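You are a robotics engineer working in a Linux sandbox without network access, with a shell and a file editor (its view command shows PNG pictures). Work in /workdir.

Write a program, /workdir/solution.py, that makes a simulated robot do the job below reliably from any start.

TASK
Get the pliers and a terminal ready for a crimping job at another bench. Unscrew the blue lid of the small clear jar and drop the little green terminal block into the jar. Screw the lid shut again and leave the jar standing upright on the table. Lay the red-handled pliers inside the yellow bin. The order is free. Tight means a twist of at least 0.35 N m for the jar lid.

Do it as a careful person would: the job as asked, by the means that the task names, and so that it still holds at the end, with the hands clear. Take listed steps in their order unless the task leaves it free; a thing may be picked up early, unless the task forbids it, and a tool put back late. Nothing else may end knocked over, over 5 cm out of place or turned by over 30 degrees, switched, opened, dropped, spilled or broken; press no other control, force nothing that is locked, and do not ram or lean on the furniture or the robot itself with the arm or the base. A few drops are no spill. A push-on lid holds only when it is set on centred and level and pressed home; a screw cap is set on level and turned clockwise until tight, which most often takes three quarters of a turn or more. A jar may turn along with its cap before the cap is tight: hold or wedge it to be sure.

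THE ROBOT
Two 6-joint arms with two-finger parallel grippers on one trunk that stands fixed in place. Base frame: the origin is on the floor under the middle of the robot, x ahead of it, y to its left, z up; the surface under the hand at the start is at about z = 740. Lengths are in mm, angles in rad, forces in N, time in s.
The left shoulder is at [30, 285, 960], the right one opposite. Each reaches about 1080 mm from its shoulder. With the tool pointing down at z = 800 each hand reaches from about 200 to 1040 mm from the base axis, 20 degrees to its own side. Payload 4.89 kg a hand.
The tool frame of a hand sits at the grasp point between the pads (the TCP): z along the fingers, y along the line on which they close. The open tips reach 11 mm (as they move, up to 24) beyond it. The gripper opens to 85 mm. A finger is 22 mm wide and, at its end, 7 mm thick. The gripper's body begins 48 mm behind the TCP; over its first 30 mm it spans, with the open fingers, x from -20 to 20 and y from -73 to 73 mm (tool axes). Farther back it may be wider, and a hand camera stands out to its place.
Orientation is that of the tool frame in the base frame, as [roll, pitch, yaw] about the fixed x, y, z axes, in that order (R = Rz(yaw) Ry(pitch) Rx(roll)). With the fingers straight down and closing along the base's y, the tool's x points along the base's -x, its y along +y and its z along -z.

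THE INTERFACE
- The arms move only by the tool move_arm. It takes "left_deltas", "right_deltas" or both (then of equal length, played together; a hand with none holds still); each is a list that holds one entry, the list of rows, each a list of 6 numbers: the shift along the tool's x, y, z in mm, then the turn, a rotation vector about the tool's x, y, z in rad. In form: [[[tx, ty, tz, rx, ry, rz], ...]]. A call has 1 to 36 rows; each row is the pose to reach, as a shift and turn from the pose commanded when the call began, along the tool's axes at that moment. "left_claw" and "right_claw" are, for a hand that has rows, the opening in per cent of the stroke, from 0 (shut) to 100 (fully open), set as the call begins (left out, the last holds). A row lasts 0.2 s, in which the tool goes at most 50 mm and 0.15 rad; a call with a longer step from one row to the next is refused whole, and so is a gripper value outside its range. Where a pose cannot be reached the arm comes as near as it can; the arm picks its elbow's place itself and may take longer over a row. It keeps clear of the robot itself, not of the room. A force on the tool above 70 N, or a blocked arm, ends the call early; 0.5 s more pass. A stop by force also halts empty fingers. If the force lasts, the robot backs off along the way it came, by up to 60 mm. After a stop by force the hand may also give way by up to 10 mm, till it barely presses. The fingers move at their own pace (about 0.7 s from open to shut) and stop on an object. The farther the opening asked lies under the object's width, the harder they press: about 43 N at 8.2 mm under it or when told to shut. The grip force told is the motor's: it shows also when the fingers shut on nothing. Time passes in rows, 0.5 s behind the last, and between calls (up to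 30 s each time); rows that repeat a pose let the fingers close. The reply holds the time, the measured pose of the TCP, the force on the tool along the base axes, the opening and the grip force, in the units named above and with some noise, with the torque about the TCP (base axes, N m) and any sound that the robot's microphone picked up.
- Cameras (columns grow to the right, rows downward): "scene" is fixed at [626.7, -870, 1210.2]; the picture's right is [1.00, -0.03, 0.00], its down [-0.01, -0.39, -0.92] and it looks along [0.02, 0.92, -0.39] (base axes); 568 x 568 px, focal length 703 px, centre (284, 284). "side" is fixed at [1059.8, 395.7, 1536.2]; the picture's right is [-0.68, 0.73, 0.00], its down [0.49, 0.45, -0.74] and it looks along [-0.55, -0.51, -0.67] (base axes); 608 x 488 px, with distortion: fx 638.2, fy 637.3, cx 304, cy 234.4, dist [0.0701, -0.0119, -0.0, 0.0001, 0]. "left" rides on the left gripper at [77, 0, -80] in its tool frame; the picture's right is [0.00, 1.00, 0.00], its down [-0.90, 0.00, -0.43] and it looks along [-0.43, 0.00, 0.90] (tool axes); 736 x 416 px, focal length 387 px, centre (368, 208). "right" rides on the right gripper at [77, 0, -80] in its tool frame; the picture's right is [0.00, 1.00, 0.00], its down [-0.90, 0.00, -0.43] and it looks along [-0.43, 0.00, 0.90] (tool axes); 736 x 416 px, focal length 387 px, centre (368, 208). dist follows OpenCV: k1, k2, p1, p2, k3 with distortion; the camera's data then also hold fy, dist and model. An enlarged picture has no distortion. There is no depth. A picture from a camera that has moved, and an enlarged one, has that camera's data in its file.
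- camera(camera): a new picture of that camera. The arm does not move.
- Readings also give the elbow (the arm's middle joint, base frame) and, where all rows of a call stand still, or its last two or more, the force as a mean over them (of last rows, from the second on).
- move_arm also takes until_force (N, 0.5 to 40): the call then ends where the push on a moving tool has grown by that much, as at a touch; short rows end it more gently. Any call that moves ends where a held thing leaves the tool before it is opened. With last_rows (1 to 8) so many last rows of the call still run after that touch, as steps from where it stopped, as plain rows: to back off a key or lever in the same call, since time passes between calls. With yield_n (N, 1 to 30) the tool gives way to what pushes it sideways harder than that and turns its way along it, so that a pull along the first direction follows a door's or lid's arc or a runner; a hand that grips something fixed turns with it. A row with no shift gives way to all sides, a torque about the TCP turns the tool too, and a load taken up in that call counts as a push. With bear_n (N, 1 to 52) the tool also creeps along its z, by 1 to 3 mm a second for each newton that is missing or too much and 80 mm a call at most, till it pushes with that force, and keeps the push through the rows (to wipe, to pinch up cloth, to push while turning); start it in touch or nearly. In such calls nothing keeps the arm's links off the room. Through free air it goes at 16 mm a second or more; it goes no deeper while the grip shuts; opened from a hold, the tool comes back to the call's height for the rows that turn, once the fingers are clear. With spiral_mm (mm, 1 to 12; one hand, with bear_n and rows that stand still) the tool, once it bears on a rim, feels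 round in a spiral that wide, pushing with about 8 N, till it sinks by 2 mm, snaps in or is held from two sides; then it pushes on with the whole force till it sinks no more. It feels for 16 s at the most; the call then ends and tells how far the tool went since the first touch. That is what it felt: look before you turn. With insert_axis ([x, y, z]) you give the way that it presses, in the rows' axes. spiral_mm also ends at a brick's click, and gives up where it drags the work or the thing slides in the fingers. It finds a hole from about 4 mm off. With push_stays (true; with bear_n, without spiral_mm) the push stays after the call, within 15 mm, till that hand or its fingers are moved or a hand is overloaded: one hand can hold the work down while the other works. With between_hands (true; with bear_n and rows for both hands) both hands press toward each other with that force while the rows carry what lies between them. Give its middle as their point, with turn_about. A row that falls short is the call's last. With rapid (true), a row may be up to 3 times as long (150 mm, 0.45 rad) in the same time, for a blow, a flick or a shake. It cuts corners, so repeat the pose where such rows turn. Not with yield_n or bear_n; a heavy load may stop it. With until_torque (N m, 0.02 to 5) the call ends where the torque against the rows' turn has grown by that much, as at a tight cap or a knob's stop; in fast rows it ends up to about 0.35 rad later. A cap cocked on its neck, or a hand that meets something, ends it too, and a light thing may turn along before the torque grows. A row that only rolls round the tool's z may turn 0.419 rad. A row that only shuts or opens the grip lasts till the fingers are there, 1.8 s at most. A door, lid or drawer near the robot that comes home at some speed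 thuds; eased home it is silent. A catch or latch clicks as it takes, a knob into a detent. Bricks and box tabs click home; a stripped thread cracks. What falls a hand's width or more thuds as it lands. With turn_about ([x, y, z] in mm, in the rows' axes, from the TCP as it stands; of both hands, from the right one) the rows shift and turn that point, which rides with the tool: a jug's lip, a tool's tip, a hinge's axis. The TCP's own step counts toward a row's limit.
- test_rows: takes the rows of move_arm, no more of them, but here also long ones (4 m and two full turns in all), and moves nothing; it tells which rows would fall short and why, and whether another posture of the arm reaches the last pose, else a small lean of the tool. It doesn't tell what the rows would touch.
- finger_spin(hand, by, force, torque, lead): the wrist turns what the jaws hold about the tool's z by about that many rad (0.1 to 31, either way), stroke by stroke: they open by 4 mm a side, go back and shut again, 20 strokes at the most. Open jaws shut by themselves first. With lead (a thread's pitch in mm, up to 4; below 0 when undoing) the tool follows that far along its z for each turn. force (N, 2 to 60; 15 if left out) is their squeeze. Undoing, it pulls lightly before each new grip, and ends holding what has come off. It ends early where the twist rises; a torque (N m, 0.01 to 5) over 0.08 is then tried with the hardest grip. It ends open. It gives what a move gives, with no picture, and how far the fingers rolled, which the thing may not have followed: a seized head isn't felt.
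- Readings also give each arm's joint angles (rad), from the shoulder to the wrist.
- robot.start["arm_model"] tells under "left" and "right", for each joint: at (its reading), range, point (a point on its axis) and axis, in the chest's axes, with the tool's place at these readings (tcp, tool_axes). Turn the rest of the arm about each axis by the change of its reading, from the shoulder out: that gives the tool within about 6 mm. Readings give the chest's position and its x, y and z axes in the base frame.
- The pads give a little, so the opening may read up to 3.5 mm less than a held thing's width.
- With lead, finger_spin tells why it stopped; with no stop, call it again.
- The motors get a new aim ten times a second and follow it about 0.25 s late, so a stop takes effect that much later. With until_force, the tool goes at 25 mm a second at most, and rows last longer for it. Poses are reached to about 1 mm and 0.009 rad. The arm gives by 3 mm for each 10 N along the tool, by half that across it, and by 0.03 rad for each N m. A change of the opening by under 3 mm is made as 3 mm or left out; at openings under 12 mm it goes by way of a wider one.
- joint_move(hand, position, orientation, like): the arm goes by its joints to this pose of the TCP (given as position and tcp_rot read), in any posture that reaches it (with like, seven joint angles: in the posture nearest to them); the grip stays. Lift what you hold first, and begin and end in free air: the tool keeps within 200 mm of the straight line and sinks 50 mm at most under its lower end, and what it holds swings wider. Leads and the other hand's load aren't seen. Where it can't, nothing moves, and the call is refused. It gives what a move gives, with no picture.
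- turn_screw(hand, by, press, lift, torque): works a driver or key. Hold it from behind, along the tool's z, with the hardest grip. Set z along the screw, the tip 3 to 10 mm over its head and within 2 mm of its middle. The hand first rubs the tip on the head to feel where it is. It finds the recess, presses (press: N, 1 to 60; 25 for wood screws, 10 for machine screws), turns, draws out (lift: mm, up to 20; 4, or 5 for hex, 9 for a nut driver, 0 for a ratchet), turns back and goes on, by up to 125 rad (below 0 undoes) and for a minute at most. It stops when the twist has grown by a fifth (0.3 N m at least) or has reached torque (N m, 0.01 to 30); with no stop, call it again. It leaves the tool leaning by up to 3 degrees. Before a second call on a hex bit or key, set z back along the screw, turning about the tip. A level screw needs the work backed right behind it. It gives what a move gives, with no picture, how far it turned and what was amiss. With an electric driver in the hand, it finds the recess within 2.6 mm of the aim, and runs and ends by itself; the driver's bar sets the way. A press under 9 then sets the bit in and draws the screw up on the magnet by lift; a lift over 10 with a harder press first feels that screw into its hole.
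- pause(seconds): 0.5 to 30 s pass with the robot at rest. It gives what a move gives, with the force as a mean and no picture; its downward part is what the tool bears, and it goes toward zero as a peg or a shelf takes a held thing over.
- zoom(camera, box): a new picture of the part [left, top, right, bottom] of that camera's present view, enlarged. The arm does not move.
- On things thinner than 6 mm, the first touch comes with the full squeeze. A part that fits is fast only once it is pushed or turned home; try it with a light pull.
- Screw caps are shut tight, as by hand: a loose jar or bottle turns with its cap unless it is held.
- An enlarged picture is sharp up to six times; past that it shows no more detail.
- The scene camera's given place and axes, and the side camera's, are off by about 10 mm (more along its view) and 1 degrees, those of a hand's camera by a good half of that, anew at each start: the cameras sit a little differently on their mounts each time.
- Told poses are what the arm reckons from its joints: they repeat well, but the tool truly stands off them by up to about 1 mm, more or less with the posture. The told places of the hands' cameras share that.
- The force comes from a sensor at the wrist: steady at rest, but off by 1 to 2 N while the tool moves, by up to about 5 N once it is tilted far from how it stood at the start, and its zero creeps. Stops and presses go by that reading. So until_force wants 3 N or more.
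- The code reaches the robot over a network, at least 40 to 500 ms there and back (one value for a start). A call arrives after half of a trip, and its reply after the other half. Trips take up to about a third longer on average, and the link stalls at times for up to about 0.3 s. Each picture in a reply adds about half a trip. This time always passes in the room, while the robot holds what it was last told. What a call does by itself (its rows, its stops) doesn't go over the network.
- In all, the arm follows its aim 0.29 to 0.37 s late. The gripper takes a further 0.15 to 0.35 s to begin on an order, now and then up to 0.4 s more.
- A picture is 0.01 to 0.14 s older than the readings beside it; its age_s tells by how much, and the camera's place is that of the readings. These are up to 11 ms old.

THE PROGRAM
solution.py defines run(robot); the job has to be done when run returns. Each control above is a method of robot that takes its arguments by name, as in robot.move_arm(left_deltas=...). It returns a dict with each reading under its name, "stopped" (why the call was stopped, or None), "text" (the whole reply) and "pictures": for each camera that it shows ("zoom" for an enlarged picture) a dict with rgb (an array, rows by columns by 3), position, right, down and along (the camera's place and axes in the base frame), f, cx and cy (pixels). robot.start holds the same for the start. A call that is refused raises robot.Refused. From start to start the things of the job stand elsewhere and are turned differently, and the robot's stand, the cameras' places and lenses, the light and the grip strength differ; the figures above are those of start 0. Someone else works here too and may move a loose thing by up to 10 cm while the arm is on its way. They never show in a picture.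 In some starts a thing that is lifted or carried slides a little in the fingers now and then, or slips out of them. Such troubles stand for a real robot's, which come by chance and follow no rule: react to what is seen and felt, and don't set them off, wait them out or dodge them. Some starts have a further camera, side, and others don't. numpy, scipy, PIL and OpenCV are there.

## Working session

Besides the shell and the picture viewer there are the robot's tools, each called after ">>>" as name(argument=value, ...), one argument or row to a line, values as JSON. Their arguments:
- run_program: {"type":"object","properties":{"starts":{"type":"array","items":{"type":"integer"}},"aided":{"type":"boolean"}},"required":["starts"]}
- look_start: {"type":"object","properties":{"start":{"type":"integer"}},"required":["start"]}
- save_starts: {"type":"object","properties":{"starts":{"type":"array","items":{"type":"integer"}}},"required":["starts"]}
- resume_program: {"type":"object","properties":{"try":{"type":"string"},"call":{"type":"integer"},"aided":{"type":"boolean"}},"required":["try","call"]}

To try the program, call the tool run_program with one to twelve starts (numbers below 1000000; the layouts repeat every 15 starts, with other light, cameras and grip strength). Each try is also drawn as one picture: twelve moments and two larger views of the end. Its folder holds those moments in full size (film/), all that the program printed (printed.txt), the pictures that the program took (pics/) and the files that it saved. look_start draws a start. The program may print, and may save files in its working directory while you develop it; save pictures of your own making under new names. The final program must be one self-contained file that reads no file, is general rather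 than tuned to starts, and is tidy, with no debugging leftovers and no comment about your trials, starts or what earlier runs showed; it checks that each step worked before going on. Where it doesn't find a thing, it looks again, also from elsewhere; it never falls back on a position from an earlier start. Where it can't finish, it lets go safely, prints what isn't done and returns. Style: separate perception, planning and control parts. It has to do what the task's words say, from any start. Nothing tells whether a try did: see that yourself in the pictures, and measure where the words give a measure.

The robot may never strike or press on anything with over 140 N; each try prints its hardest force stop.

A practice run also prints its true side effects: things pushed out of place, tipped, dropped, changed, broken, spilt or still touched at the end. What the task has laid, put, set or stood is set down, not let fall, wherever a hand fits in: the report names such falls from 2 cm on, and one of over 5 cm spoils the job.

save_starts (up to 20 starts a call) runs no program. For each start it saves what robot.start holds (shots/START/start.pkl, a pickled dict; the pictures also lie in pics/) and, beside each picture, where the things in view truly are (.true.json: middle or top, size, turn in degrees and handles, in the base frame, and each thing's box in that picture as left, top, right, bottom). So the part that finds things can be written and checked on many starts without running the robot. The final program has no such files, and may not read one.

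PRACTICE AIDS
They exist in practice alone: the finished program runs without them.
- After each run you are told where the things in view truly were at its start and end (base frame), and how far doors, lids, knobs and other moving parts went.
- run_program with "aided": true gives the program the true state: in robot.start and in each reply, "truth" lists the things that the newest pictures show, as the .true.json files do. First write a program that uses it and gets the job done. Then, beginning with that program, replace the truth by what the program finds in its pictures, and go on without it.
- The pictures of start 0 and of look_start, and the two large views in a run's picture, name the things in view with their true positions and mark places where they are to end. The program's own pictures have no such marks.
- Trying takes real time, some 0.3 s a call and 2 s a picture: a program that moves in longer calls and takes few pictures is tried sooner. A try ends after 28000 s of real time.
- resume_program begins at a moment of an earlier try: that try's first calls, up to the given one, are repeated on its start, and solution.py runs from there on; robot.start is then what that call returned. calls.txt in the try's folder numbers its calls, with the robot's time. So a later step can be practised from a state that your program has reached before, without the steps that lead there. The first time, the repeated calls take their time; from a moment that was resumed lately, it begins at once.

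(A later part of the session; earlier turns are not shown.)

>>> run_program(
  starts=[1,2,9],
)

```text
start 1: the program ran to its end; ended at 476 s after 230 calls; force stops 0; side effects: none; picture: runs/011_start1/film.png
truly, at the start (base frame, mm): parts jar middle [650.0, 0.0, 775.0], turned -90.0 degrees; terminal block middle [717.0, -20.0, 745.0], turned 108.0 degrees; pliers middle [803.0, -170.0, 748.0], turned -88.0 degrees; parts bin middle [634.0, 219.0, 802.0], turned 22.0 degrees; jar lid middle [650.0, 0.0, 807.0], turned -90.0 degrees; claw finger middle [825.0, 146.0, 828.0], turned to 17.5 degrees (shut 0.0, open 35.0)
truly, at the end (base frame, mm): parts jar middle [650.0, -1.0, 775.0], turned -92.0 degrees; terminal block middle [646.0, 0.0, 749.0], turned 144.0 degrees; pliers middle [623.0, 226.0, 752.0], turned -69.0 degrees; parts bin middle [634.0, 219.0, 802.0], turned 22.0 degrees
truly, parts that move: claw finger turns from 0 (shut) to 35 (open) degrees: 17.5 at the start, 17.5 to 17.5 on the way, 17.5 at the end; claw thumb turns from 0 (shut) to 35 (open) degrees: 17.5 at the start, 17.5 to 17.5 on the way, 17.5 at the end; claw wrist turns from -75 (shut) to 75 (open) degrees: 0 at the start, 0 to 0 on the way, 0 at the end; claw boom turns from -25 (shut) to 50 (open) degrees: -0 at the start, -0 to -0 on the way, -0 at the end; claw turntable turns from -75 (shut) to 75 (open) degrees: -0 at the start, -0 to -0 on the way, -0 at the end
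twist 0.07
proud 0.4180012927874941
True True True

start 2: the program ran to its end; ended at 560 s after 272 calls; force stops 0; side effects: none; picture: runs/011_start2/film.png
truly, at the start (base frame, mm): parts jar middle [650.0, 0.0, 775.0], turned -90.0 degrees; terminal block middle [776.0, -152.0, 745.0], turned -15.0 degrees; pliers middle [763.0, -333.0, 748.0], turned 172.0 degrees; parts bin middle [580.0, 191.0, 802.0], turned -174.0 degrees; jar lid middle [650.0, 0.0, 807.0], turned -90.0 degrees; stripboard middle [725.0, -245.0, 748.0], turned -84.0 degrees; claw finger middle [825.0, 146.0, 828.0], turned to 17.5 degrees (shut 0.0, open 35.0); claw boom middle [836.0, 238.0, 826.0], turned to -0.0 degrees (shut -25.0, open 50.0); claw wrist middle [839.0, 185.0, 815.0], turned to 0.0 degrees (shut -75.0, open 75.0); claw turntable middle [841.0, 285.0, 815.0], turned to -0.0 degrees (shut -75.0, open 75.0)
truly, at the end (base frame, mm): parts jar middle [650.0, -1.0, 775.0], turned -92.0 degrees; terminal block middle [649.0, -1.0, 749.0], turned 146.0 degrees; pliers middle [588.0, 181.0, 752.0], turned 97.0 degrees; parts bin middle [580.0, 191.0, 802.0], turned -174.0 degrees
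truly, parts that move: claw finger turns from 0 (shut) to 35 (open) degrees: 17.5 at the start, 17.5 to 17.5 on the way, 17.5 at the end; claw boom turns from -25 (shut) to 50 (open) degrees: -0 at the start, -0 to -0 on the way, -0 at the end; claw wrist turns from -75 (shut) to 75 (open) degrees: 0 at the start, 0 to 0 on the way, 0 at the end; claw turntable turns from -75 (shut) to 75 (open) degrees: -0 at the start, -0 to -0 on the way, -0 at the end; claw thumb turns from 0 (shut) to 35 (open) degrees: 17.5 at the start, 17.5 to 17.5 on the way, 17.5 at the end; tester slider slides from 0 (shut) to 10 (open) mm: -0 at the start, -0 to -0 on the way, -0 at the end; heater switch turns from -12 (shut) to 12 (open) degrees: -12 at the start, -12 to -12 on the way, -12 at the end
Trouble: the left arm was stopped on its way (stopped in row 16 (left hand): the held thing left the tool; the commanded pose is now the measured one).
Trouble: the terminal block slipped out of the fingers.
Trouble: the lid has slid too far in the fingers.
twist 0.3
proud 0.37722025870880316
True True True

start 9: the program ran to its end; ended at 756 s after 408 calls; force stops 0; side effects: none; picture: runs/011_start9/film.png
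truly, at the start (base frame, mm): parts jar middle [700.0, 50.0, 775.0], turned -90.0 degrees; terminal block middle [896.0, -20.0, 745.0], turned 106.0 degrees; pliers middle [894.0, -113.0, 748.0], turned -3.0 degrees; parts bin middle [650.0, 274.0, 802.0], turned 68.0 degrees; jar lid middle [700.0, 50.0, 807.0], turned -90.0 degrees; stripboard middle [775.0, -195.0, 748.0], turned -84.0 degrees; claw boom middle [886.0, 288.0, 826.0], turned to -0.0 degrees (shut -25.0, open 50.0)
truly, at the end (base frame, mm): parts jar middle [702.0, 50.0, 775.0], turned -93.0 degrees; terminal block middle [701.0, 50.0, 748.0], turned 147.0 degrees; pliers middle [849.0, -109.0, 748.0], turned -30.0 degrees; parts bin middle [650.0, 274.0, 802.0], turned 68.0 degrees
truly, parts that move: claw boom turns from -25 (shut) to 50 (open) degrees: -0 at the start, -0 to -0 on the way, -0 at the end; claw finger turns from 0 (shut) to 35 (open) degrees: 17.5 at the start, 17.5 to 17.5 on the way, 17.5 at the end; claw thumb turns from 0 (shut) to 35 (open) degrees: 17.5 at the start, 17.5 to 17.5 on the way, 17.5 at the end; claw wrist turns from -75 (shut) to 75 (open) degrees: 0 at the start, 0 to 0 on the way, 0 at the end; claw turntable turns from -75 (shut) to 75 (open) degrees: -0 at the start, -0 to -0 on the way, -0 at the end; tester slider slides from 0 (shut) to 10 (open) mm: -0 at the start, -0 to -0 on the way, -0 at the end; claw knob turns from -150 (shut) to 150 (open) degrees: 0 at the start, 0 to 0 on the way, 0 at the end; heater switch turns from -12 (shut) to 12 (open) degrees: -12 at the start, -12 to -12 on the way, -12 at the end
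Trouble: the pliers slipped out of the fingers.
Trouble: the pliers is no longer there.
Trouble: the pliers is nowhere to be seen.
Trouble: the terminal block slipped out of the fingers.
Trouble: the terminal block slipped out of the fingers.
twist 0.39
proud 0.45503158353403705
False True True
```

```bash
cd /workdir; ls; ls runs; wc -l dev/parts/*.py; cat dev/wrap.py; cat dev/lg.sh
```

```text
dev
pics
runs
shots
solution.py
start0
002_start0
003_start0
004_start0
005_start0
006_start0
007_start0
007_start1
007_start2
007_start5
008_start0
009_start0
010_start0
011_start1
011_start2
011_start9
   70 dev/parts/0_head.py
   57 dev/parts/1_geometry.py
  301 dev/parts/2_perception.py
  122 dev/parts/3_planning.py
  149 dev/parts/4_control.py
  556 dev/parts/5_task.py
 1255 total
import sys, json, time, traceback, numpy as np
import sol
class Spy:
    def __init__(s,robot,log):
        s._r=robot; s._log=log; s.start=robot.start; s.Refused=robot.Refused; s.n=0; s.last={}
    def __getattr__(s,name):
        f=getattr(s._r,name)
        def g(**kw):
            s.n+=1
            st=[fr.name for fr in traceback.extract_stack()[:-1] if fr.filename.endswith('sol.py') and fr.name not in ('run','persist','follow','move','<genexpr>','<lambda>')]
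            r=f(**kw)
            h='left' if 'left_deltas' in kw or kw.get('camera')=='left' else 'right'
            opt={k:v for k,v in kw.items() if not k.endswith('deltas')}
            if name=='test_rows': msg=r['text'][:110]
            elif name=='camera': msg=''
            else:
                if name=='pause': h='left'
                a=lambda k:np.round(r[h+'_'+k],2).tolist()
                p=sol.pose_of(np.array(r[h+'_position']),sol.Rotation.from_euler('xyz',r[h+'_tcp_rot']).as_matrix())
                ex=[l for l in r['text'].split('\n') if not l.startswith(('time_s','left_','right_','chest','left joints','right joints'))]
                msg=f"t={r['time_s']} {a('position')} h={np.degrees(p[3]):.1f} l={np.degrees(np.hypot(*p[4:])):.1f} F={a('contact_force')} T={a('wrist_torque')} gap={a('finger_gap')} {' '.join(ex)[:200]}"
            print(s.n,'>'.join(st[-3:]),name if name!='move_arm' else '',h,opt or '',msg,file=s._log,flush=True)
            for t in r.get('truth',[]) or []:
                if t['name'] in ('parts jar','jar lid','pliers','terminal block','parts bin'):
                    k=(t['centre'],t['yaw'],t['tilt'])
                    if s.last.get(t['name'])!=k: print('        *',t['name'],*k,file=s._log); s.last[t['name']]=k
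            return r
        return g
def run(robot):
    log=open('log.txt','w')
    def pr(*a,**k): print(*a,**k); print('  >>>',*a,file=log,flush=True)
    sol.print=pr
    def spy(name):
        f=getattr(sol,name)
        def g(*a,**k):
            r=f(*a,**k); print('      =',name,str(r).replace('array','').replace('\n',' ')[:200],file=log,flush=True); return r
        setattr(sol,name,g); return g
    np.set_printoptions(precision=2,suppress=True,linewidth=200)
    for n in ('find_lid','find_bin','calibrate'): spy(n)
    fp=spy('find_pliers'); ft=spy('find_terminal')
    sol.PLIERS=sol.PLIERS._replace(find=fp); sol.BLOCK=sol.BLOCK._replace(find=ft)
    try: sol.run(Spy(robot,log))
    except Exception: traceback.print_exc(file=log); log.flush(); raise
#!/bin/sh
# usage: lg.sh run from to
grep -v "test_rows.*every row" /workdir/runs/$1/log.txt | awk -v a=$2 -v b=$3 '$1 ~ /^[0-9]+$/ {n=$1} n>=a && n<=b' | sed -E "s/(left|right) joints allow[^]]*]//; s/travel>move/tm/; s/ camera (left|right) .*/ \1/; s/[{}']//g; s/(\.[0-9][0-9])[0-9]+/\1/g; s/np.float64//g; s/Thing\(place=//; s/, /,/g; s/ +/ /g; s/until_//" | cut -c1-${4:-170}
```

```bash
cd /workdir; cat dev/parts/0_head.py dev/parts/1_geometry.py dev/parts/2_perception.py
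```

```text
"""Lay the pliers in the bin, drop the terminal block into the jar and screw the jar shut.

The right hand holds the jar from the side for as long as it is open, while the left hand
works the lid and fills it.  Whatever only the right hand can reach is passed to the left
by way of a free patch of table.  Lengths are in mm, angles in rad, forces in N.
"""
from collections import namedtuple
from itertools import islice

import cv2
import numpy as np
from scipy.ndimage import map_coordinates
from scipy.optimize import least_squares, minimize
from scipy.spatial.transform import Rotation

rad = np.radians
UP = np.array([0.0, 0.0, 1.0])

Thing = namedtuple("Thing", "place yaw")
Box = namedtuple("Box", "length width height taper")
Grasp = namedtuple("Grasp", "pose width opening")
# grips: (turn from the thing's yaw, width there, cost); slack: how much wider the fingers open;
# half_length and room: the line round which it needs so much bare table to be set down.
Kind = namedtuple("Kind", "name find grips grip_offset slack half_length room")

# The things of the job.
NOMINAL_TABLE = 740.0
JAR_RADIUS, JAR_RIM, JAR_TOP = 30.5, 70.0, 73.0     # heights of the open and the shut jar
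LID_RADIUS, LID_HEIGHT = 29.9, 12.0                 # the radius as the cameras see it
JAR_WIDTH, LID_WIDTH = 59.0, 61.0                   # as the fingers read them
THREAD_PITCH = 4.0
TERMINAL = Box(15.0, 8.0, 10.0, 0.0)
BIN = Box(233.5, 149.5, 124.0, 4.4)
BIN_FLOOR = 3.0
HANDLE_HEIGHT = 8.0                                 # of the handles' axes above the table
# Stations along the pliers (towards the head), and a handle's inner and outer edge there.
HANDLE_SHAPE = np.array([[-87.0, -80.0, -50.0, -20.0, 0.0, 8.0, 14.0],
                         [16.0, 14.5, 14.5, 12.5, 8.5, 6.5, 6.5],
                         [25.0, 26.5, 27.2, 25.8, 23.7, 23.5, 20.5]])

# The hands, in the tool frame.
STROKE = 85.0
WRIST = 242.0                                       # how far behind the TCP the wrist's middle lies
CAMERA_PLACE = np.array([77.0, 0.0, -80.0])
CAMERA_AXES = np.array([[0.0, 1.0, 0.0], [-0.9021, 0.0, -0.4315], [-0.4315, 0.0, 0.9021]]).T
CAMERA_FOCAL = 387.0

# How the job is done.
TRAVEL_HEIGHT = 190.0                               # of the TCP above the table
HOVER = 55.0                                        # the last look is taken so far above a grasp
TIP_CLEARANCE = 1.2                                 # between the fingertips and the table in a grasp
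RELAY_PLACE = np.array([-130.0, -110.0, 0.0])       # wished-for places, counted from the jar
LID_PLACE = np.array([-125.0, 10.0, 0.0])
HOLD_HEIGHT, HOLD_LEAN = 39.0, rad(72)              # the side hold of the jar
LID_GRIP = 9.0                                      # the TCP above the lid's top
SWING = rad(37)                                     # half a stroke of the wrist on the lid
STROKE_RISE = THREAD_PITCH * SWING / np.pi
SEATED = 6.0                                        # a seated lid is less far above a shut one
TIGHTENING = 0.55                                   # N m
DROP_DEPTH = 28.0                                   # the fingers reach so far into the jar


class Trouble(Exception):
    """A step did not work out."""


class Lost(Trouble):
    """A search of the whole bench found nothing."""


# ------------------------------------------------------------------------------ geometry
# A pose is [x, y, z, heading, lean x, lean y]: the heading is the azimuth of the tool's
# camera side, the lean swings the fingers from straight down towards that level direction.

def flat(azimuth):
    return np.array([np.cos(azimuth), np.sin(azimuth), 0.0])


def azimuth_of(vector):
    return np.arctan2(vector[1], vector[0])


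def wrap(angle, near=0.0, period=2 * np.pi):
    return near + (angle - near + period / 2) % period - period / 2


def distance(a, b):
    """Distance in the table's plane."""
    return np.hypot(a[0] - b[0], a[1] - b[1])


def at_height(point, z):
    """The same point or pose at another height."""
    return np.r_[point[:2], z, point[3:]]


def raised(point, by):
    return at_height(point, point[2] + by)


def make_pose(point, heading, lean=0.0, toward=None):
    return np.r_[point[:3], heading, lean * flat(heading if toward is None else toward)[:2]]


def axes_of(pose):
    lean = Rotation.from_rotvec([pose[5], -pose[4], 0.0])
    return (lean * Rotation.from_euler("z", pose[3])).as_matrix() @ np.diag([1.0, -1.0, -1.0])


def pose_of(point, axes):
    pose = make_pose(point, 0.0, np.arccos(np.clip(-axes[2, 2], -1, 1)), azimuth_of(axes[:, 2]))
    pose[3] = -azimuth_of(axes_of(pose).T @ axes[:, 0])
    return pose


def box_corners(thing, box):
    """Corners of a box that stands on thing.place with its length along thing.yaw."""
    corners = [[x * (box.length / 2 - inset), y * (box.width / 2 - inset), z]
               for x in (-1, 1) for y in (-1, 1) for z, inset in ((0.0, box.taper), (box.height, 0.0))]
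    return thing.place + np.array(corners) @ frame(thing.yaw)


def frame(yaw):
    """Rows: the directions along, across and up of a thing that is turned by yaw."""
    return np.array([flat(yaw), flat(yaw + np.pi / 2), UP])


# ---------------------------------------------------------------------------- perception

class View:
    """A hand camera's picture, balanced so that the table is white, and its geometry."""

    def __init__(self, picture, mount=np.zeros(6)):
        self.focal = picture["f"]
        self.centre = np.array([picture["cx"], picture["cy"]]) - 0.5
        self.told_origin = np.array(picture["position"], float)
        self.told_axes = np.c_[picture["right"], picture["down"], picture["along"]]
        rgb = np.asarray(picture["rgb"], np.float32)
        pixels = rgb[::4, ::4].reshape(-1, 3)
        top = pixels.max(1)
        pale = (top - pixels.min(1) < 0.25 * top) & (top >= 70) & (top < 252)
        if pale.sum() > 200:
            pale &= top >= np.median(top[pale])
            rgb /= np.median(pixels[pale], 0)
        else:
            rgb /= 220.0
        self.rgb = cv2.GaussianBlur(rgb, (0, 0), 0.7)
        self.size = np.array(rgb.shape[1::-1])
        self.remount(mount)

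    def remount(self, mount):
        """Correct the told place by a shift (mm) and a turn (mrad) in the camera's axes."""
        self.origin = self.told_origin + self.told_axes @ mount[:3]
        self.axes = self.told_axes @ Rotation.from_rotvec(mount[3:] / 1000).as_matrix()

    def project(self, points):
        local = (points - self.origin) @ self.axes
        return self.centre + self.focal * local[..., :2] / np.maximum(local[..., 2:], 1.0)

    def on_level(self, pixels, z):
        """Where the pixels' rays meet the level z."""
        local = (pixels - self.centre) / self.focal
        rays = np.concatenate([local, np.ones_like(local[..., :1])], -1) @ self.axes.T
        return self.origin + rays * ((z - self.origin[2]) / np.minimum(rays[..., 2], -1e-3))[..., None]

    def shows(self, pixels, margin=4):
        return ((pixels > margin) & (pixels < self.size - 1 - margin)).all(-1)

    def pixel_size(self, point):
        return (point - self.origin) @ self.axes[:, 2] / self.focal

    def colour(self, name):
        """The pixels of that colour, and an image whose edges outline them."""
        r, g, b = np.moveaxis(self.rgb, 2, 0)
        if name == "blue":
            return (b - r > 0.18 * b + 0.03) & (b > 1.06 * g) & (g > 1.03 * r), b - r
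        if name == "green":
            lead = g - np.maximum(r, 0.92 * b)
            return (lead > 0.10 * g + 0.025) & (g > 1.04 * b), g - r
        if name == "red":
            return (r - g > 0.3 * r + 0.03) & (g - b < 0.3 * (r - b)) & (b < 0.8 * r), r - g
        return (g - b > 0.33 * g + 0.02) & (r > 0.92 * g) & (g > 0.62 * r), g - b

    def plan_view(self, image, centre, half, step):
        """The image as seen from above on the centre's level, and the cells' places."""
        ticks = np.arange(-half, half + step / 2, step)
        cells = centre + np.stack([*np.meshgrid(ticks, ticks), np.zeros((len(ticks),) * 2)], -1)
        pixels = self.project(cells).astype(np.float32)
        return cv2.remap(np.float32(image), pixels, None, cv2.INTER_LINEAR), cells


def sample(image, pixels):
    return map_coordinates(image, [pixels[..., 1], pixels[..., 0]], order=1, mode="nearest")


def blobs(mask, least, join=3):
    """The mask's connected parts of at least that many pixels, the largest first."""
    mask = cv2.morphologyEx(np.uint8(mask), cv2.MORPH_CLOSE, np.ones((join, join), np.uint8))
    _, labels, stats, _ = cv2.connectedComponentsWithStats(mask)
    areas = stats[:, cv2.CC_STAT_AREA]
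    return [labels == i for i in np.argsort(-areas) if i and areas[i] >= least][:8]


def contour(mask):
    found = cv2.findContours(np.uint8(mask), cv2.RETR_EXTERNAL, cv2.CHAIN_APPROX_NONE)[0]
    return max(found, key=len)[:, 0].astype(float)


def sharpen(points, signal, reach=4.0):
    """Move the points of a closed outline across it onto the signal's steepest fall."""
    tangent = np.roll(points, -2, 0) - np.roll(points, 2, 0)
    normal = tangent[:, ::-1] * [-1, 1] / (np.linalg.norm(tangent, axis=1)[:, None] + 1e-9)
    normal *= np.sign(((points - points.mean(0)) * normal).sum())
    offsets = np.linspace(-reach, reach, 17)
    profile = sample(signal, points[:, None] + offsets[:, None] * normal[:, None])
    fall = np.maximum(-np.diff(profile), 0) ** 2
    return points + normal * (fall @ (offsets[1:] + offsets[:-1]) / 2 / (fall.sum(1) + 1e-6))[:, None]


def hull_points(mask, count):
    """Points evenly spaced round the mask's convex hull."""
    hull = cv2.convexHull(cv2.findNonZero(np.uint8(mask)))[:, 0].astype(float)
    hull = np.r_[hull, hull[:1]]
    run = np.r_[0, np.cumsum(np.linalg.norm(np.diff(hull, axis=0), axis=1))]
    stops = np.linspace(0, run[-1], count, endpoint=False)
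    return np.c_[np.interp(stops, run, hull[:, 0]), np.interp(stops, run, hull[:, 1])]


def lid_misses(view, edge, top):
    """By how much the edge's rays pass outside a level lid whose top's middle is given."""
    depths = np.array([0.0, 0.5, 1.5, 4.0, 7.0, 10.0, LID_HEIGHT])
    radii = LID_RADIUS - np.array([1.0, 0.4, 0, 0, 0, 0, 0])
    points = view.on_level(edge[:, None], top[2] - depths)
    return (np.linalg.norm(points[..., :2] - top[:2], axis=-1) - radii).min(1)


def lid_outline(view, height, slack):
    """The middle of the lid's top, about at that height, and its outline in the picture."""
    mask, signal = view.colour("blue")
    best, best_share = None, 0.4
    for blob in blobs(mask, 300, join=5):
        if blob.sum() < 0.6 * cv2.contourArea(np.float32(hull_points(blob, 40))):
            continue
        edge = contour(blob)
        edge = sharpen(edge[::max(2, len(edge) // 120)], signal)
        edge = edge[view.shows(edge, 5)]
        if len(edge) < 25:
            continue
        guess = at_height(view.on_level(edge, height - 3).mean(0), height)
        fit = least_squares(lambda top: lid_misses(view, edge, top), guess, loss="cauchy", f_scale=0.5)
        good = abs(fit.fun) < max(0.7, 1.3 * view.pixel_size(fit.x))
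        bearings = azimuth_of((view.on_level(edge[good], fit.x[2] - 3) - fit.x).T)
        round_enough = len(set(np.floor(bearings / rad(30)))) >= 8
        if round_enough and good.mean() > best_share and abs(fit.x[2] - height) < slack:
            best, best_share = (fit.x, edge), good.mean()
    return best


def find_lid(view, height, slack=25.0):
    found = lid_outline(view, height, slack)
    return found and Thing(found[0], 0.0)


def find_loose_lid(view, table):
    lid = find_lid(view, table + LID_HEIGHT)
    return lid and Thing(at_height(lid.place, table), 0.0)


def calibrate(sightings):
    """A camera's mount and the lid's top from (view, top, edge) sightings of a lid at rest.

    Also returns the worst view's typical miss, which tells whether they all agree.
    """
    def misses(x):
        for view, _, _ in sightings:
            view.remount(x[:6])
        return [lid_misses(view, edge, x[6:]) for view, _, edge in sightings]

    def residuals(x):
        prior = x[:6] / [12, 12, 12, 20, 20, 20]
        return np.concatenate([m * np.sqrt(30 / len(m)) for m in misses(x)] + [prior])

    guess = np.r_[np.zeros(6), np.median([top for _, top, _ in sightings], 0)]
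    x = least_squares(residuals, guess, loss="soft_l1", f_scale=0.3).x
    return x[:6], x[6:], max(np.median(abs(m)) for m in misses(x))


def box_misses(view, edge, thing, box):
    """By how many pixels the edge's points lie outside the box's silhouette."""
    corners = view.project(box_corners(thing, box))
    polygon = corners[cv2.convexHull(np.float32(corners), returnPoints=False)[:, 0]]
    sides = np.roll(polygon, -1, 0) - polygon
    normals = sides[:, ::-1] * [1, -1] / (np.linalg.norm(sides, axis=1)[:, None] + 1e-9)
    return (edge @ normals.T - (polygon * normals).sum(1)).max(1)


def fit_box(view, edge, box, level):
    """The box on that level whose silhouette fits the edge best; parts of it may be hidden."""
    seen = edge[view.shows(edge, 5)]

    def thing_at(x):
        return Thing(at_height(x[:2], level), x[2] / 100)

    def residuals(x):
        miss = box_misses(view, seen, thing_at(x), box)
        return np.where(miss > 0, miss, -np.sqrt(np.log1p(miss ** 2)))

    middle = view.on_level(edge, level + 0.7 * box.height).mean(0)
    fits = [least_squares(residuals, np.r_[middle[:2], 100 * yaw], loss="soft_l1", max_nfev=60)
            for yaw in rad([0, 30, 60, 90, 120, 150])]
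    thing = thing_at(min(fits, key=lambda fit: fit.cost).x)
    return thing, box_misses(view, seen, thing, box)


def yellow_outline(view):
    mask, signal = view.colour("yellow")
    parts = blobs(cv2.morphologyEx(np.uint8(mask), cv2.MORPH_OPEN, np.ones((3, 3), np.uint8)), 1000)
    if not parts or parts[0].sum() < 5000:
        return None
    parts = [part for part in parts if part.sum() > 0.1 * parts[0].sum()]
    edge = sharpen(hull_points(np.any(parts, 0), 160), signal, 3.0)
    return edge if view.shows(edge, 5).sum() >= 20 else None


def find_bin(view, table, least_share=0.2):
    """The bin, if at least that share of the yellow outline agrees with it."""
    edge = yellow_outline(view)
    if edge is None:
        return None
    thing, miss = fit_box(view, edge, BIN, table)
    return thing if (abs(miss) < 4).sum() > least_share * len(edge) else None


def bin_is_at(view, bin_):
    """Whether a close view, which shows only part of the bin, agrees with that place."""
    edge = yellow_outline(view)
    if edge is None:
        return False
    miss = box_misses(view, edge, bin_, BIN)
    return (miss > 10).mean() < 0.04 and (abs(miss) < 10).mean() > 0.15


def find_terminal(view, level):
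    """The small green block that stands on that level."""
    mask, signal = view.colour("green")
    best, best_doubt = None, 1.0
    for blob in blobs(mask, 20, join=7):
        edge = hull_points(blob, 32)
        spread = view.on_level(edge, level + TERMINAL.height / 2)
        span = 2 * np.linalg.norm(spread - spread.mean(0), axis=1).max()
        if not (11 < span < 32 and view.shows(edge, 9).all()):
            continue
        thing, miss = fit_box(view, sharpen(edge, signal, 2.5), TERMINAL, level)
        around = view.plan_view(mask, raised(thing.place, TERMINAL.height / 2), 40, 1.0)[0]
        stray = around.sum() - around[22:-22, 22:-22].sum()
        doubt = abs(miss).mean() / (1 + 0.7 / view.pixel_size(thing.place)) + stray / 100
        if doubt < best_doubt:
            best, best_doubt = thing, doubt
    return best


def handle_weights(along, across):
    """1 on the pliers' handles, negative round them, 0 farther off (in the pliers' axes)."""
    stations, inner, outer = HANDLE_SHAPE
    across = abs(across)
    depth = np.min([across - np.interp(along, stations, inner), np.interp(along, stations, outer) - across,
                    along - stations[0], stations[-1] - along], axis=0)
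    near = (across < 40) & (along > -100) & (along < 40)
    return np.clip(depth / 1.5, -1, 1) * near


def find_pliers(view, level):
    """The pliers by their two red handles; the yaw points towards the head."""
    red = np.float32(view.colour("red")[0])
    middle = view.on_level(view.centre, level + HANDLE_HEIGHT)
    plan, cells = view.plan_view(red, middle, 460, 2.5)
    x, y = np.meshgrid(*[np.arange(-110, 111, 2.5)] * 2)
    matches = []
    for yaw in np.arange(0, 2 * np.pi, rad(7.5)):
        weights = handle_weights(x * np.cos(yaw) + y * np.sin(yaw), y * np.cos(yaw) - x * np.sin(yaw))
        _, score, _, (col, row) = cv2.minMaxLoc(cv2.filter2D(plan, -1, np.float32(weights)))
        matches.append((score, cells[row, col], yaw))
    score, place, yaw = max(matches, key=lambda match: match[0])
    if score <= 0:
        return None

    along, across = [grid.ravel() for grid in np.meshgrid(np.arange(-99, 40, 1.5), np.arange(-39, 40, 1.0))]
    weights = handle_weights(along, across)
    local = np.c_[along, across, np.zeros_like(along)]

    def mismatch(p):
        pixels = view.project(at_height(p[:2], place[2]) + local @ frame(p[2] / 50))
        return -weights @ (sample(red, pixels) * view.shows(pixels, 0)) / weights[weights > 0].sum()

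    starts = [np.r_[place[:2], 50 * yaw], np.r_[(place - 73 * flat(yaw))[:2], 50 * (yaw + np.pi)]]
    fits = [minimize(mismatch, p, method="Nelder-Mead",
                     options=dict(initial_simplex=p + np.r_[np.zeros((1, 3)), 3 * np.eye(3)], xatol=0.1))
            for p in starts]
    fit = min(fits, key=lambda f: f.fun)
    return Thing(at_height(fit.x[:2], level), wrap(fit.x[2] / 50)) if fit.fun < -0.55 else None


def block_in_jar(view, floor):
    """Whether a view from straight above shows green on the jar's floor."""
    green, cells = view.plan_view(view.colour("green")[0], raised(floor, 7), JAR_RADIUS, 1.0)
    return green[np.linalg.norm((cells - floor)[..., :2], axis=-1) < JAR_RADIUS - 2].sum() > 35


class FreeTable:
    """How much bare table a picture shows round any point."""

    STEP, HALF = 2.0, 400.0

    def __init__(self, view, centre):
        plan, cells = view.plan_view(cv2.medianBlur(view.rgb, 5), centre, self.HALF, self.STEP)
        top = plan.max(-1) + 1e-3
        shade = cv2.GaussianBlur(np.log(top + 0.2), (0, 0), 1.0)
        smooth = np.hypot(*np.gradient(shade)) < 0.035
        bare = smooth & (top > 0.3) & (top - plan.min(-1) < 0.21 * top)
        bare[[0, -1]] = bare[:, [0, -1]] = False
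        largest = blobs(bare, 1, join=1)
        self.room_map = self.STEP * cv2.distanceTransform(np.uint8(largest[0] if largest else bare), cv2.DIST_L2, 5)
        self.corner = cells[0, 0]

    def room(self, points):
        return sample(self.room_map, (points - self.corner) / self.STEP)
```

```bash
cd /workdir; cat dev/parts/3_planning.py dev/parts/4_control.py
```

```text
# ------------------------------------------------------------------------------ planning
# Hands and obstacles are sets of spheres, one row [x, y, z, radius] each.

def tip_reach(gap):
    """How far the fingertips stand out beyond the TCP."""
    return np.interp(gap, [9, 29, 47, 61, 75, 85], [24.6, 23.7, 21.6, 18.6, 14.8, 11.0])


def hand_spheres(pose, gap):
    finger = [[0, gap / 2 + 2, tip_reach(gap) - 10, 12], [0, gap / 2 + 5, -12, 13],
              [0, gap / 4 + 27, -38, 17], [0, gap / 8 + 43, -66, 20]]
    body = [[0, 0, -70, 28], [0, 0, -120, 42], [0, 0, -170, 45], [0, 0, -230, 55],
            [80, 0, -95, 19], [55, 0, -100, 16], [-38, 0, -98, 25]]
    spheres = np.r_[finger, np.multiply(finger, [1, -1, 1, 1]), body]
    spheres[:, :3] = pose[:3] + spheres[:, :3] @ axes_of(pose).T
    return spheres


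def jar_spheres(foot):
    return np.array([[*raised(foot, height), JAR_RADIUS + 3] for height in (17, 38, 59)])


def bin_spheres(bin_):
    along, across = BIN.length / 2 - 5, BIN.width / 2 - 5
    walls = [(x, y) for x in np.linspace(-along, along, 19) for y in (-across, across)]
    walls += [(x, y) for x in (-along, along) for y in np.linspace(-across, across, 13)]
    points = np.array([[x, y, z] for x, y in walls for z in np.linspace(15, BIN.height - 5, 8)])
    return np.c_[bin_.place + points @ frame(bin_.yaw), np.full(len(points), 6.0)]


def clearance(pose, gap, obstacles):
    """The least room round a hand that comes straight down to the pose."""
    hand = np.concatenate([hand_spheres(raised(pose, dz), gap) for dz in (0, 20, 40, 70, 100)])
    apart = np.linalg.norm(hand[:, None, :3] - obstacles[:, :3], axis=-1)
    return (apart - hand[:, 3:] - obstacles[:, 3]).min()


def viewpoint(target, heading, reach, lean, pixel=(0, -40)):
    """The pose whose camera sees the target that far off, so far from the picture's middle."""
    pose = make_pose(np.zeros(3), heading, lean)
    axes = axes_of(pose)
    ray = axes @ CAMERA_AXES @ np.array([*pixel, CAMERA_FOCAL])
    pose[:3] = target - reach * ray / np.linalg.norm(ray) - axes @ CAMERA_PLACE
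    return pose


def viewpoints(target, headings, reach):
    """Poses to look at the target from, the steepest view first."""
    return [viewpoint(target, heading, reach, lean) for lean in rad([22, 10, 0, -15]) for heading in headings]


def calibration_poses(target, homeward):
    """Views of the lid from all round, near and far, and in all parts of the picture."""
    plan = [(0, 330, 0, (0, -60)), (-80, 270, 25, (-200, -80)), (-80, 290, -15, (200, -60)),
            (-30, 200, 5, (0, 20)), (0, 220, 25, (0, -90)), (80, 290, -15, (-200, -60)),
            (80, 270, 25, (200, -80)), (40, 200, 5, (0, 20)), (0, 300, -20, (0, -120))]
    return [viewpoint(target, homeward + rad(turn), reach, rad(lean), pixel) for turn, reach, lean, pixel in plan]


def lookouts(table):
    """Points of the bench to look at in a search, the likeliest first."""
    spots = [(720, -200), (580, 260), (540, -120), (780, 0), (600, -380), (600, 480), (860, -260), (800, 280)]
    return [np.array([x, y, table]) for x, y in spots]


def grip_height(level, gap, lean=0.0):
    """The TCP's height at which fingers at that gap end just above the level."""
    return level + tip_reach(gap) * np.cos(lean) + 11 * np.sin(lean) + TIP_CLEARANCE


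def grasps(kind, thing, base):
    """The grasps of a thing from above, the handiest first; a lean buys reach."""
    homeward = azimuth_of(base - thing.place)
    options = []
    for turn, width, cost in kind.grips:
        heading = thing.yaw + turn
        twist = abs(wrap(heading - homeward))
        outward = heading if twist > np.pi / 2 else heading + np.pi
        for lean in rad([0, 12, 24, 36]):
            point = thing.place + kind.grip_offset * flat(thing.yaw) - 15 * np.sin(lean) * flat(outward)
            pose = make_pose(at_height(point, grip_height(thing.place[2], width, lean)), heading, lean, outward)
            options.append((cost + 0.2 * twist + 15 * lean, Grasp(pose, width, min(width + kind.slack, STROKE))))
    return [grasp for _, grasp in sorted(options, key=lambda option: option[0])]


def carried_to(pose, thing, goal):
    """Where the hand goes when the thing that it holds is shifted and turned to the goal."""
    turn = frame(goal.yaw - thing.yaw)
    return np.r_[goal.place + (pose[:3] - thing.place) @ turn, pose[3] + goal.yaw - thing.yaw,
                 pose[4:] @ turn[:2, :2]]


def free_spots(free, kind, wish, yaws):
    """Places with enough bare table for that kind of thing, the nearest to the wish first."""
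    ticks = np.arange(-240, 241, 15)
    offsets = np.array([[x, y, 0] for x in ticks for y in ticks])
    for place in wish + offsets[np.argsort(np.linalg.norm(offsets, axis=1))]:
        for yaw in yaws:
            line = place + np.linspace(-1, 1, 7)[:, None] * kind.half_length * flat(yaw)
            if free.room(line).min() > kind.room:
                yield Thing(place, yaw)


def bin_poses(bin_, height):
    """The two ways to lay the pliers along the middle of the bin, with room for the camera."""
    return [make_pose(raised(bin_.place - 6 * flat(heading), BIN_FLOOR + height), heading)
            for heading in (bin_.yaw, bin_.yaw + np.pi)]


def in_bin(pliers, bin_):
    """Whether both ends of the pliers lie within the bin's walls."""
    ends = pliers.place + np.outer([-80, 80], flat(pliers.yaw)) - bin_.place
    return bool((abs(ends @ frame(bin_.yaw)[:2].T) < [BIN.length / 2, BIN.width / 2]).all())


def holds(foot, base):
    """The ways to hold the jar from the side, low enough to leave its lid free."""
    handiest = azimuth_of(foot - base) + rad(62)
    return [make_pose(raised(foot - 7 * flat(heading), HOLD_HEIGHT), heading, HOLD_LEAN)
            for heading in handiest + rad([0, -15, 15, -30, -45, 30, -60, -75])]


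# ------------------------------------------------------------------------------- control

class Arm:
    """One arm, its gripper and its camera."""

    LEVER = np.array([1.0, 1.0, 1.0, 100.0, 100.0, 100.0])     # weighs turns against shifts

    def __init__(self, robot, side):
        self.robot, self.side = robot, side
        self.reading = robot.start
        self.base = np.add(robot.start["chest position"], robot.start["arm_model"][side]["point"][0])
        self.rest = make_pose([430.0, np.sign(self.base[1]) * 540.0, NOMINAL_TABLE + 360], np.pi)
        self.travel_height = NOMINAL_TABLE + TRAVEL_HEIGHT
        self.mount = np.zeros(6)
        self.aim = self.pose        # the commanded pose, from which the rows of a call count
        self.squeezing = False

    def read(self, name):
        return np.array(self.reading[f"{self.side}_{name}"], float)

    @property
    def pose(self):
        axes = Rotation.from_euler("xyz", self.read("tcp_rot")).as_matrix()
        return self.unwound(pose_of(self.read("position"), axes))

    @property
    def gap(self):
        return float(self.read("finger_gap"))

    @property
    def twist(self):
        return abs(self.read("wrist_torque")[2])

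    @property
    def loaded(self):
        return self.squeezing and self.gap > 3.5

    def homeward(self, point):
        """The heading in the middle of the wrist's range."""
        return azimuth_of(point[:3] - self.base) + np.pi

    def unwound(self, pose):
        return np.r_[pose[:3], wrap(pose[3], self.homeward(pose)), pose[4:]]

    def path(self, poses, step, turn, start=None):
        path, last = [], self.aim if start is None else start
        for pose in map(self.unwound, poses):
            change = pose - last
            count = max(np.linalg.norm(change[:3]) / step, (abs(change[3]) + np.linalg.norm(change[4:])) / turn)
            path += list(np.linspace(last, pose, int(count) + 2)[1:])
            last = pose
        return path

    def deltas(self, path):
        axes = axes_of(self.aim)
        rows = [np.r_[(pose - self.aim)[:3] @ axes, Rotation.from_matrix(axes.T @ axes_of(pose)).as_rotvec()]
                for pose in path]
        return {f"{self.side}_deltas": [np.array(rows).tolist()]}

    def route(self, goal):
        """The corners of the way to the goal, over everything that stands on the table."""
        goal = self.unwound(goal)
        if distance(self.aim, goal) < 15 and abs(goal - self.aim)[3:].max() < 0.25:
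            return [goal]
        low_ends = [pose for pose in (self.aim, goal) if pose[2] < self.travel_height - 3]
        return [at_height(pose, self.travel_height) for pose in low_ends] + [goal]

    def can_reach(self, goal):
        """Whether the arm gets to the goal, with a little to spare."""
        wrist = goal[:3] - WRIST * axes_of(goal)[:, 2]
        if distance(wrist, self.base) > 950 or abs(wrap(goal[3] - self.homeward(goal))) > rad(168):
            return False
        spare = np.r_[6 * flat(azimuth_of(wrist - self.base)), 0, 0, 0]
        path = self.path([pose + spare for pose in self.route(goal)], 400, 1.0)
        try:
            return "fall short" not in self.robot.test_rows(**self.deltas(path))["text"]
        except self.robot.Refused:
            return False

    def first_reached(self, poses):
        return next((pose for pose in poses if self.can_reach(pose)), None)

    def follow(self, path, **options):
        """Run along the path; tells why the arm stopped early, if it did."""
        while path:
            part, path = path[:36], path[36:]
            self.reading = self.robot.move_arm(**self.deltas(part), **options)
            stopped, way = self.reading["stopped"], (part[-1] - self.aim) * self.LEVER
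            done = np.clip((self.pose - self.aim) * self.LEVER @ way / (way @ way + 1e-9), 0, 1)
            self.aim = self.aim + (done if stopped else 1.0) * way / self.LEVER
            error = np.linalg.norm((self.pose - self.aim) * self.LEVER)
            if error > 6:
                self.aim = self.pose
            if stopped:
                return stopped
            if error > 30:
                raise Trouble(f"the {self.side} arm fell short of a pose")
        return None

    def move(self, *poses, step=45.0, turn=0.14, **options):
        return self.follow(self.path([*poses, poses[-1]], step, turn), **options)

    def travel(self, goal, opening=None):
        """Go to the goal through free air."""
        for _ in range(2):
            stopped = self.move(*[pose for corner in self.route(goal) for pose in (corner, corner)],
                                **self.claw(opening))
            if stopped:
                raise Trouble(f"the {self.side} arm was stopped on its way ({stopped})")
            self.aim[:3] = self.pose[:3]
            if np.linalg.norm((self.pose - self.aim) * self.LEVER) > 1.0:
                self.aim = self.pose
            if np.linalg.norm(self.aim[:3] - goal[:3]) < 4:
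                return

    def lower(self, goal, force=4.0, gently=0.0):
        """Go down to the goal, the last so many mm gently, or till a touch; tells the height left."""
        brake = self.unwound(at_height(goal, min(goal[2] + gently, self.aim[2])))
        self.follow(self.path([brake], 10, 0.05) + self.path([goal, goal], 1.6, 0.05, brake), until_force=force)
        return self.pose[2] - goal[2]

    def rise(self):
        """Draw the hand straight up to the travel height."""
        if self.aim[2] < self.travel_height - 3:
            start = raised(self.aim, 3)
            self.move(start, at_height(start, self.travel_height), step=25)

    def claw(self, gap):
        if gap is None:
            return {}
        self.squeezing = gap == 0
        return {f"{self.side}_claw": float(np.clip(100 * gap / STROKE, 0, 100))}

    def grip(self, gap):
        """Set the fingers; 0 squeezes with the full force."""
        self.follow([self.aim] * 2, **self.claw(gap))

    def settle(self):
        self.reading = self.robot.pause(seconds=0.5)

    def feel_in(self):
        """Feel round in a spiral till the held thing sinks onto its seat."""
        self.reading = self.robot.move_arm(**self.deltas([self.aim] * 3), bear_n=8, spiral_mm=6)
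        self.aim = self.pose

    def look(self):
        return View(self.robot.camera(camera=self.side)["pictures"][self.side], self.mount)
```

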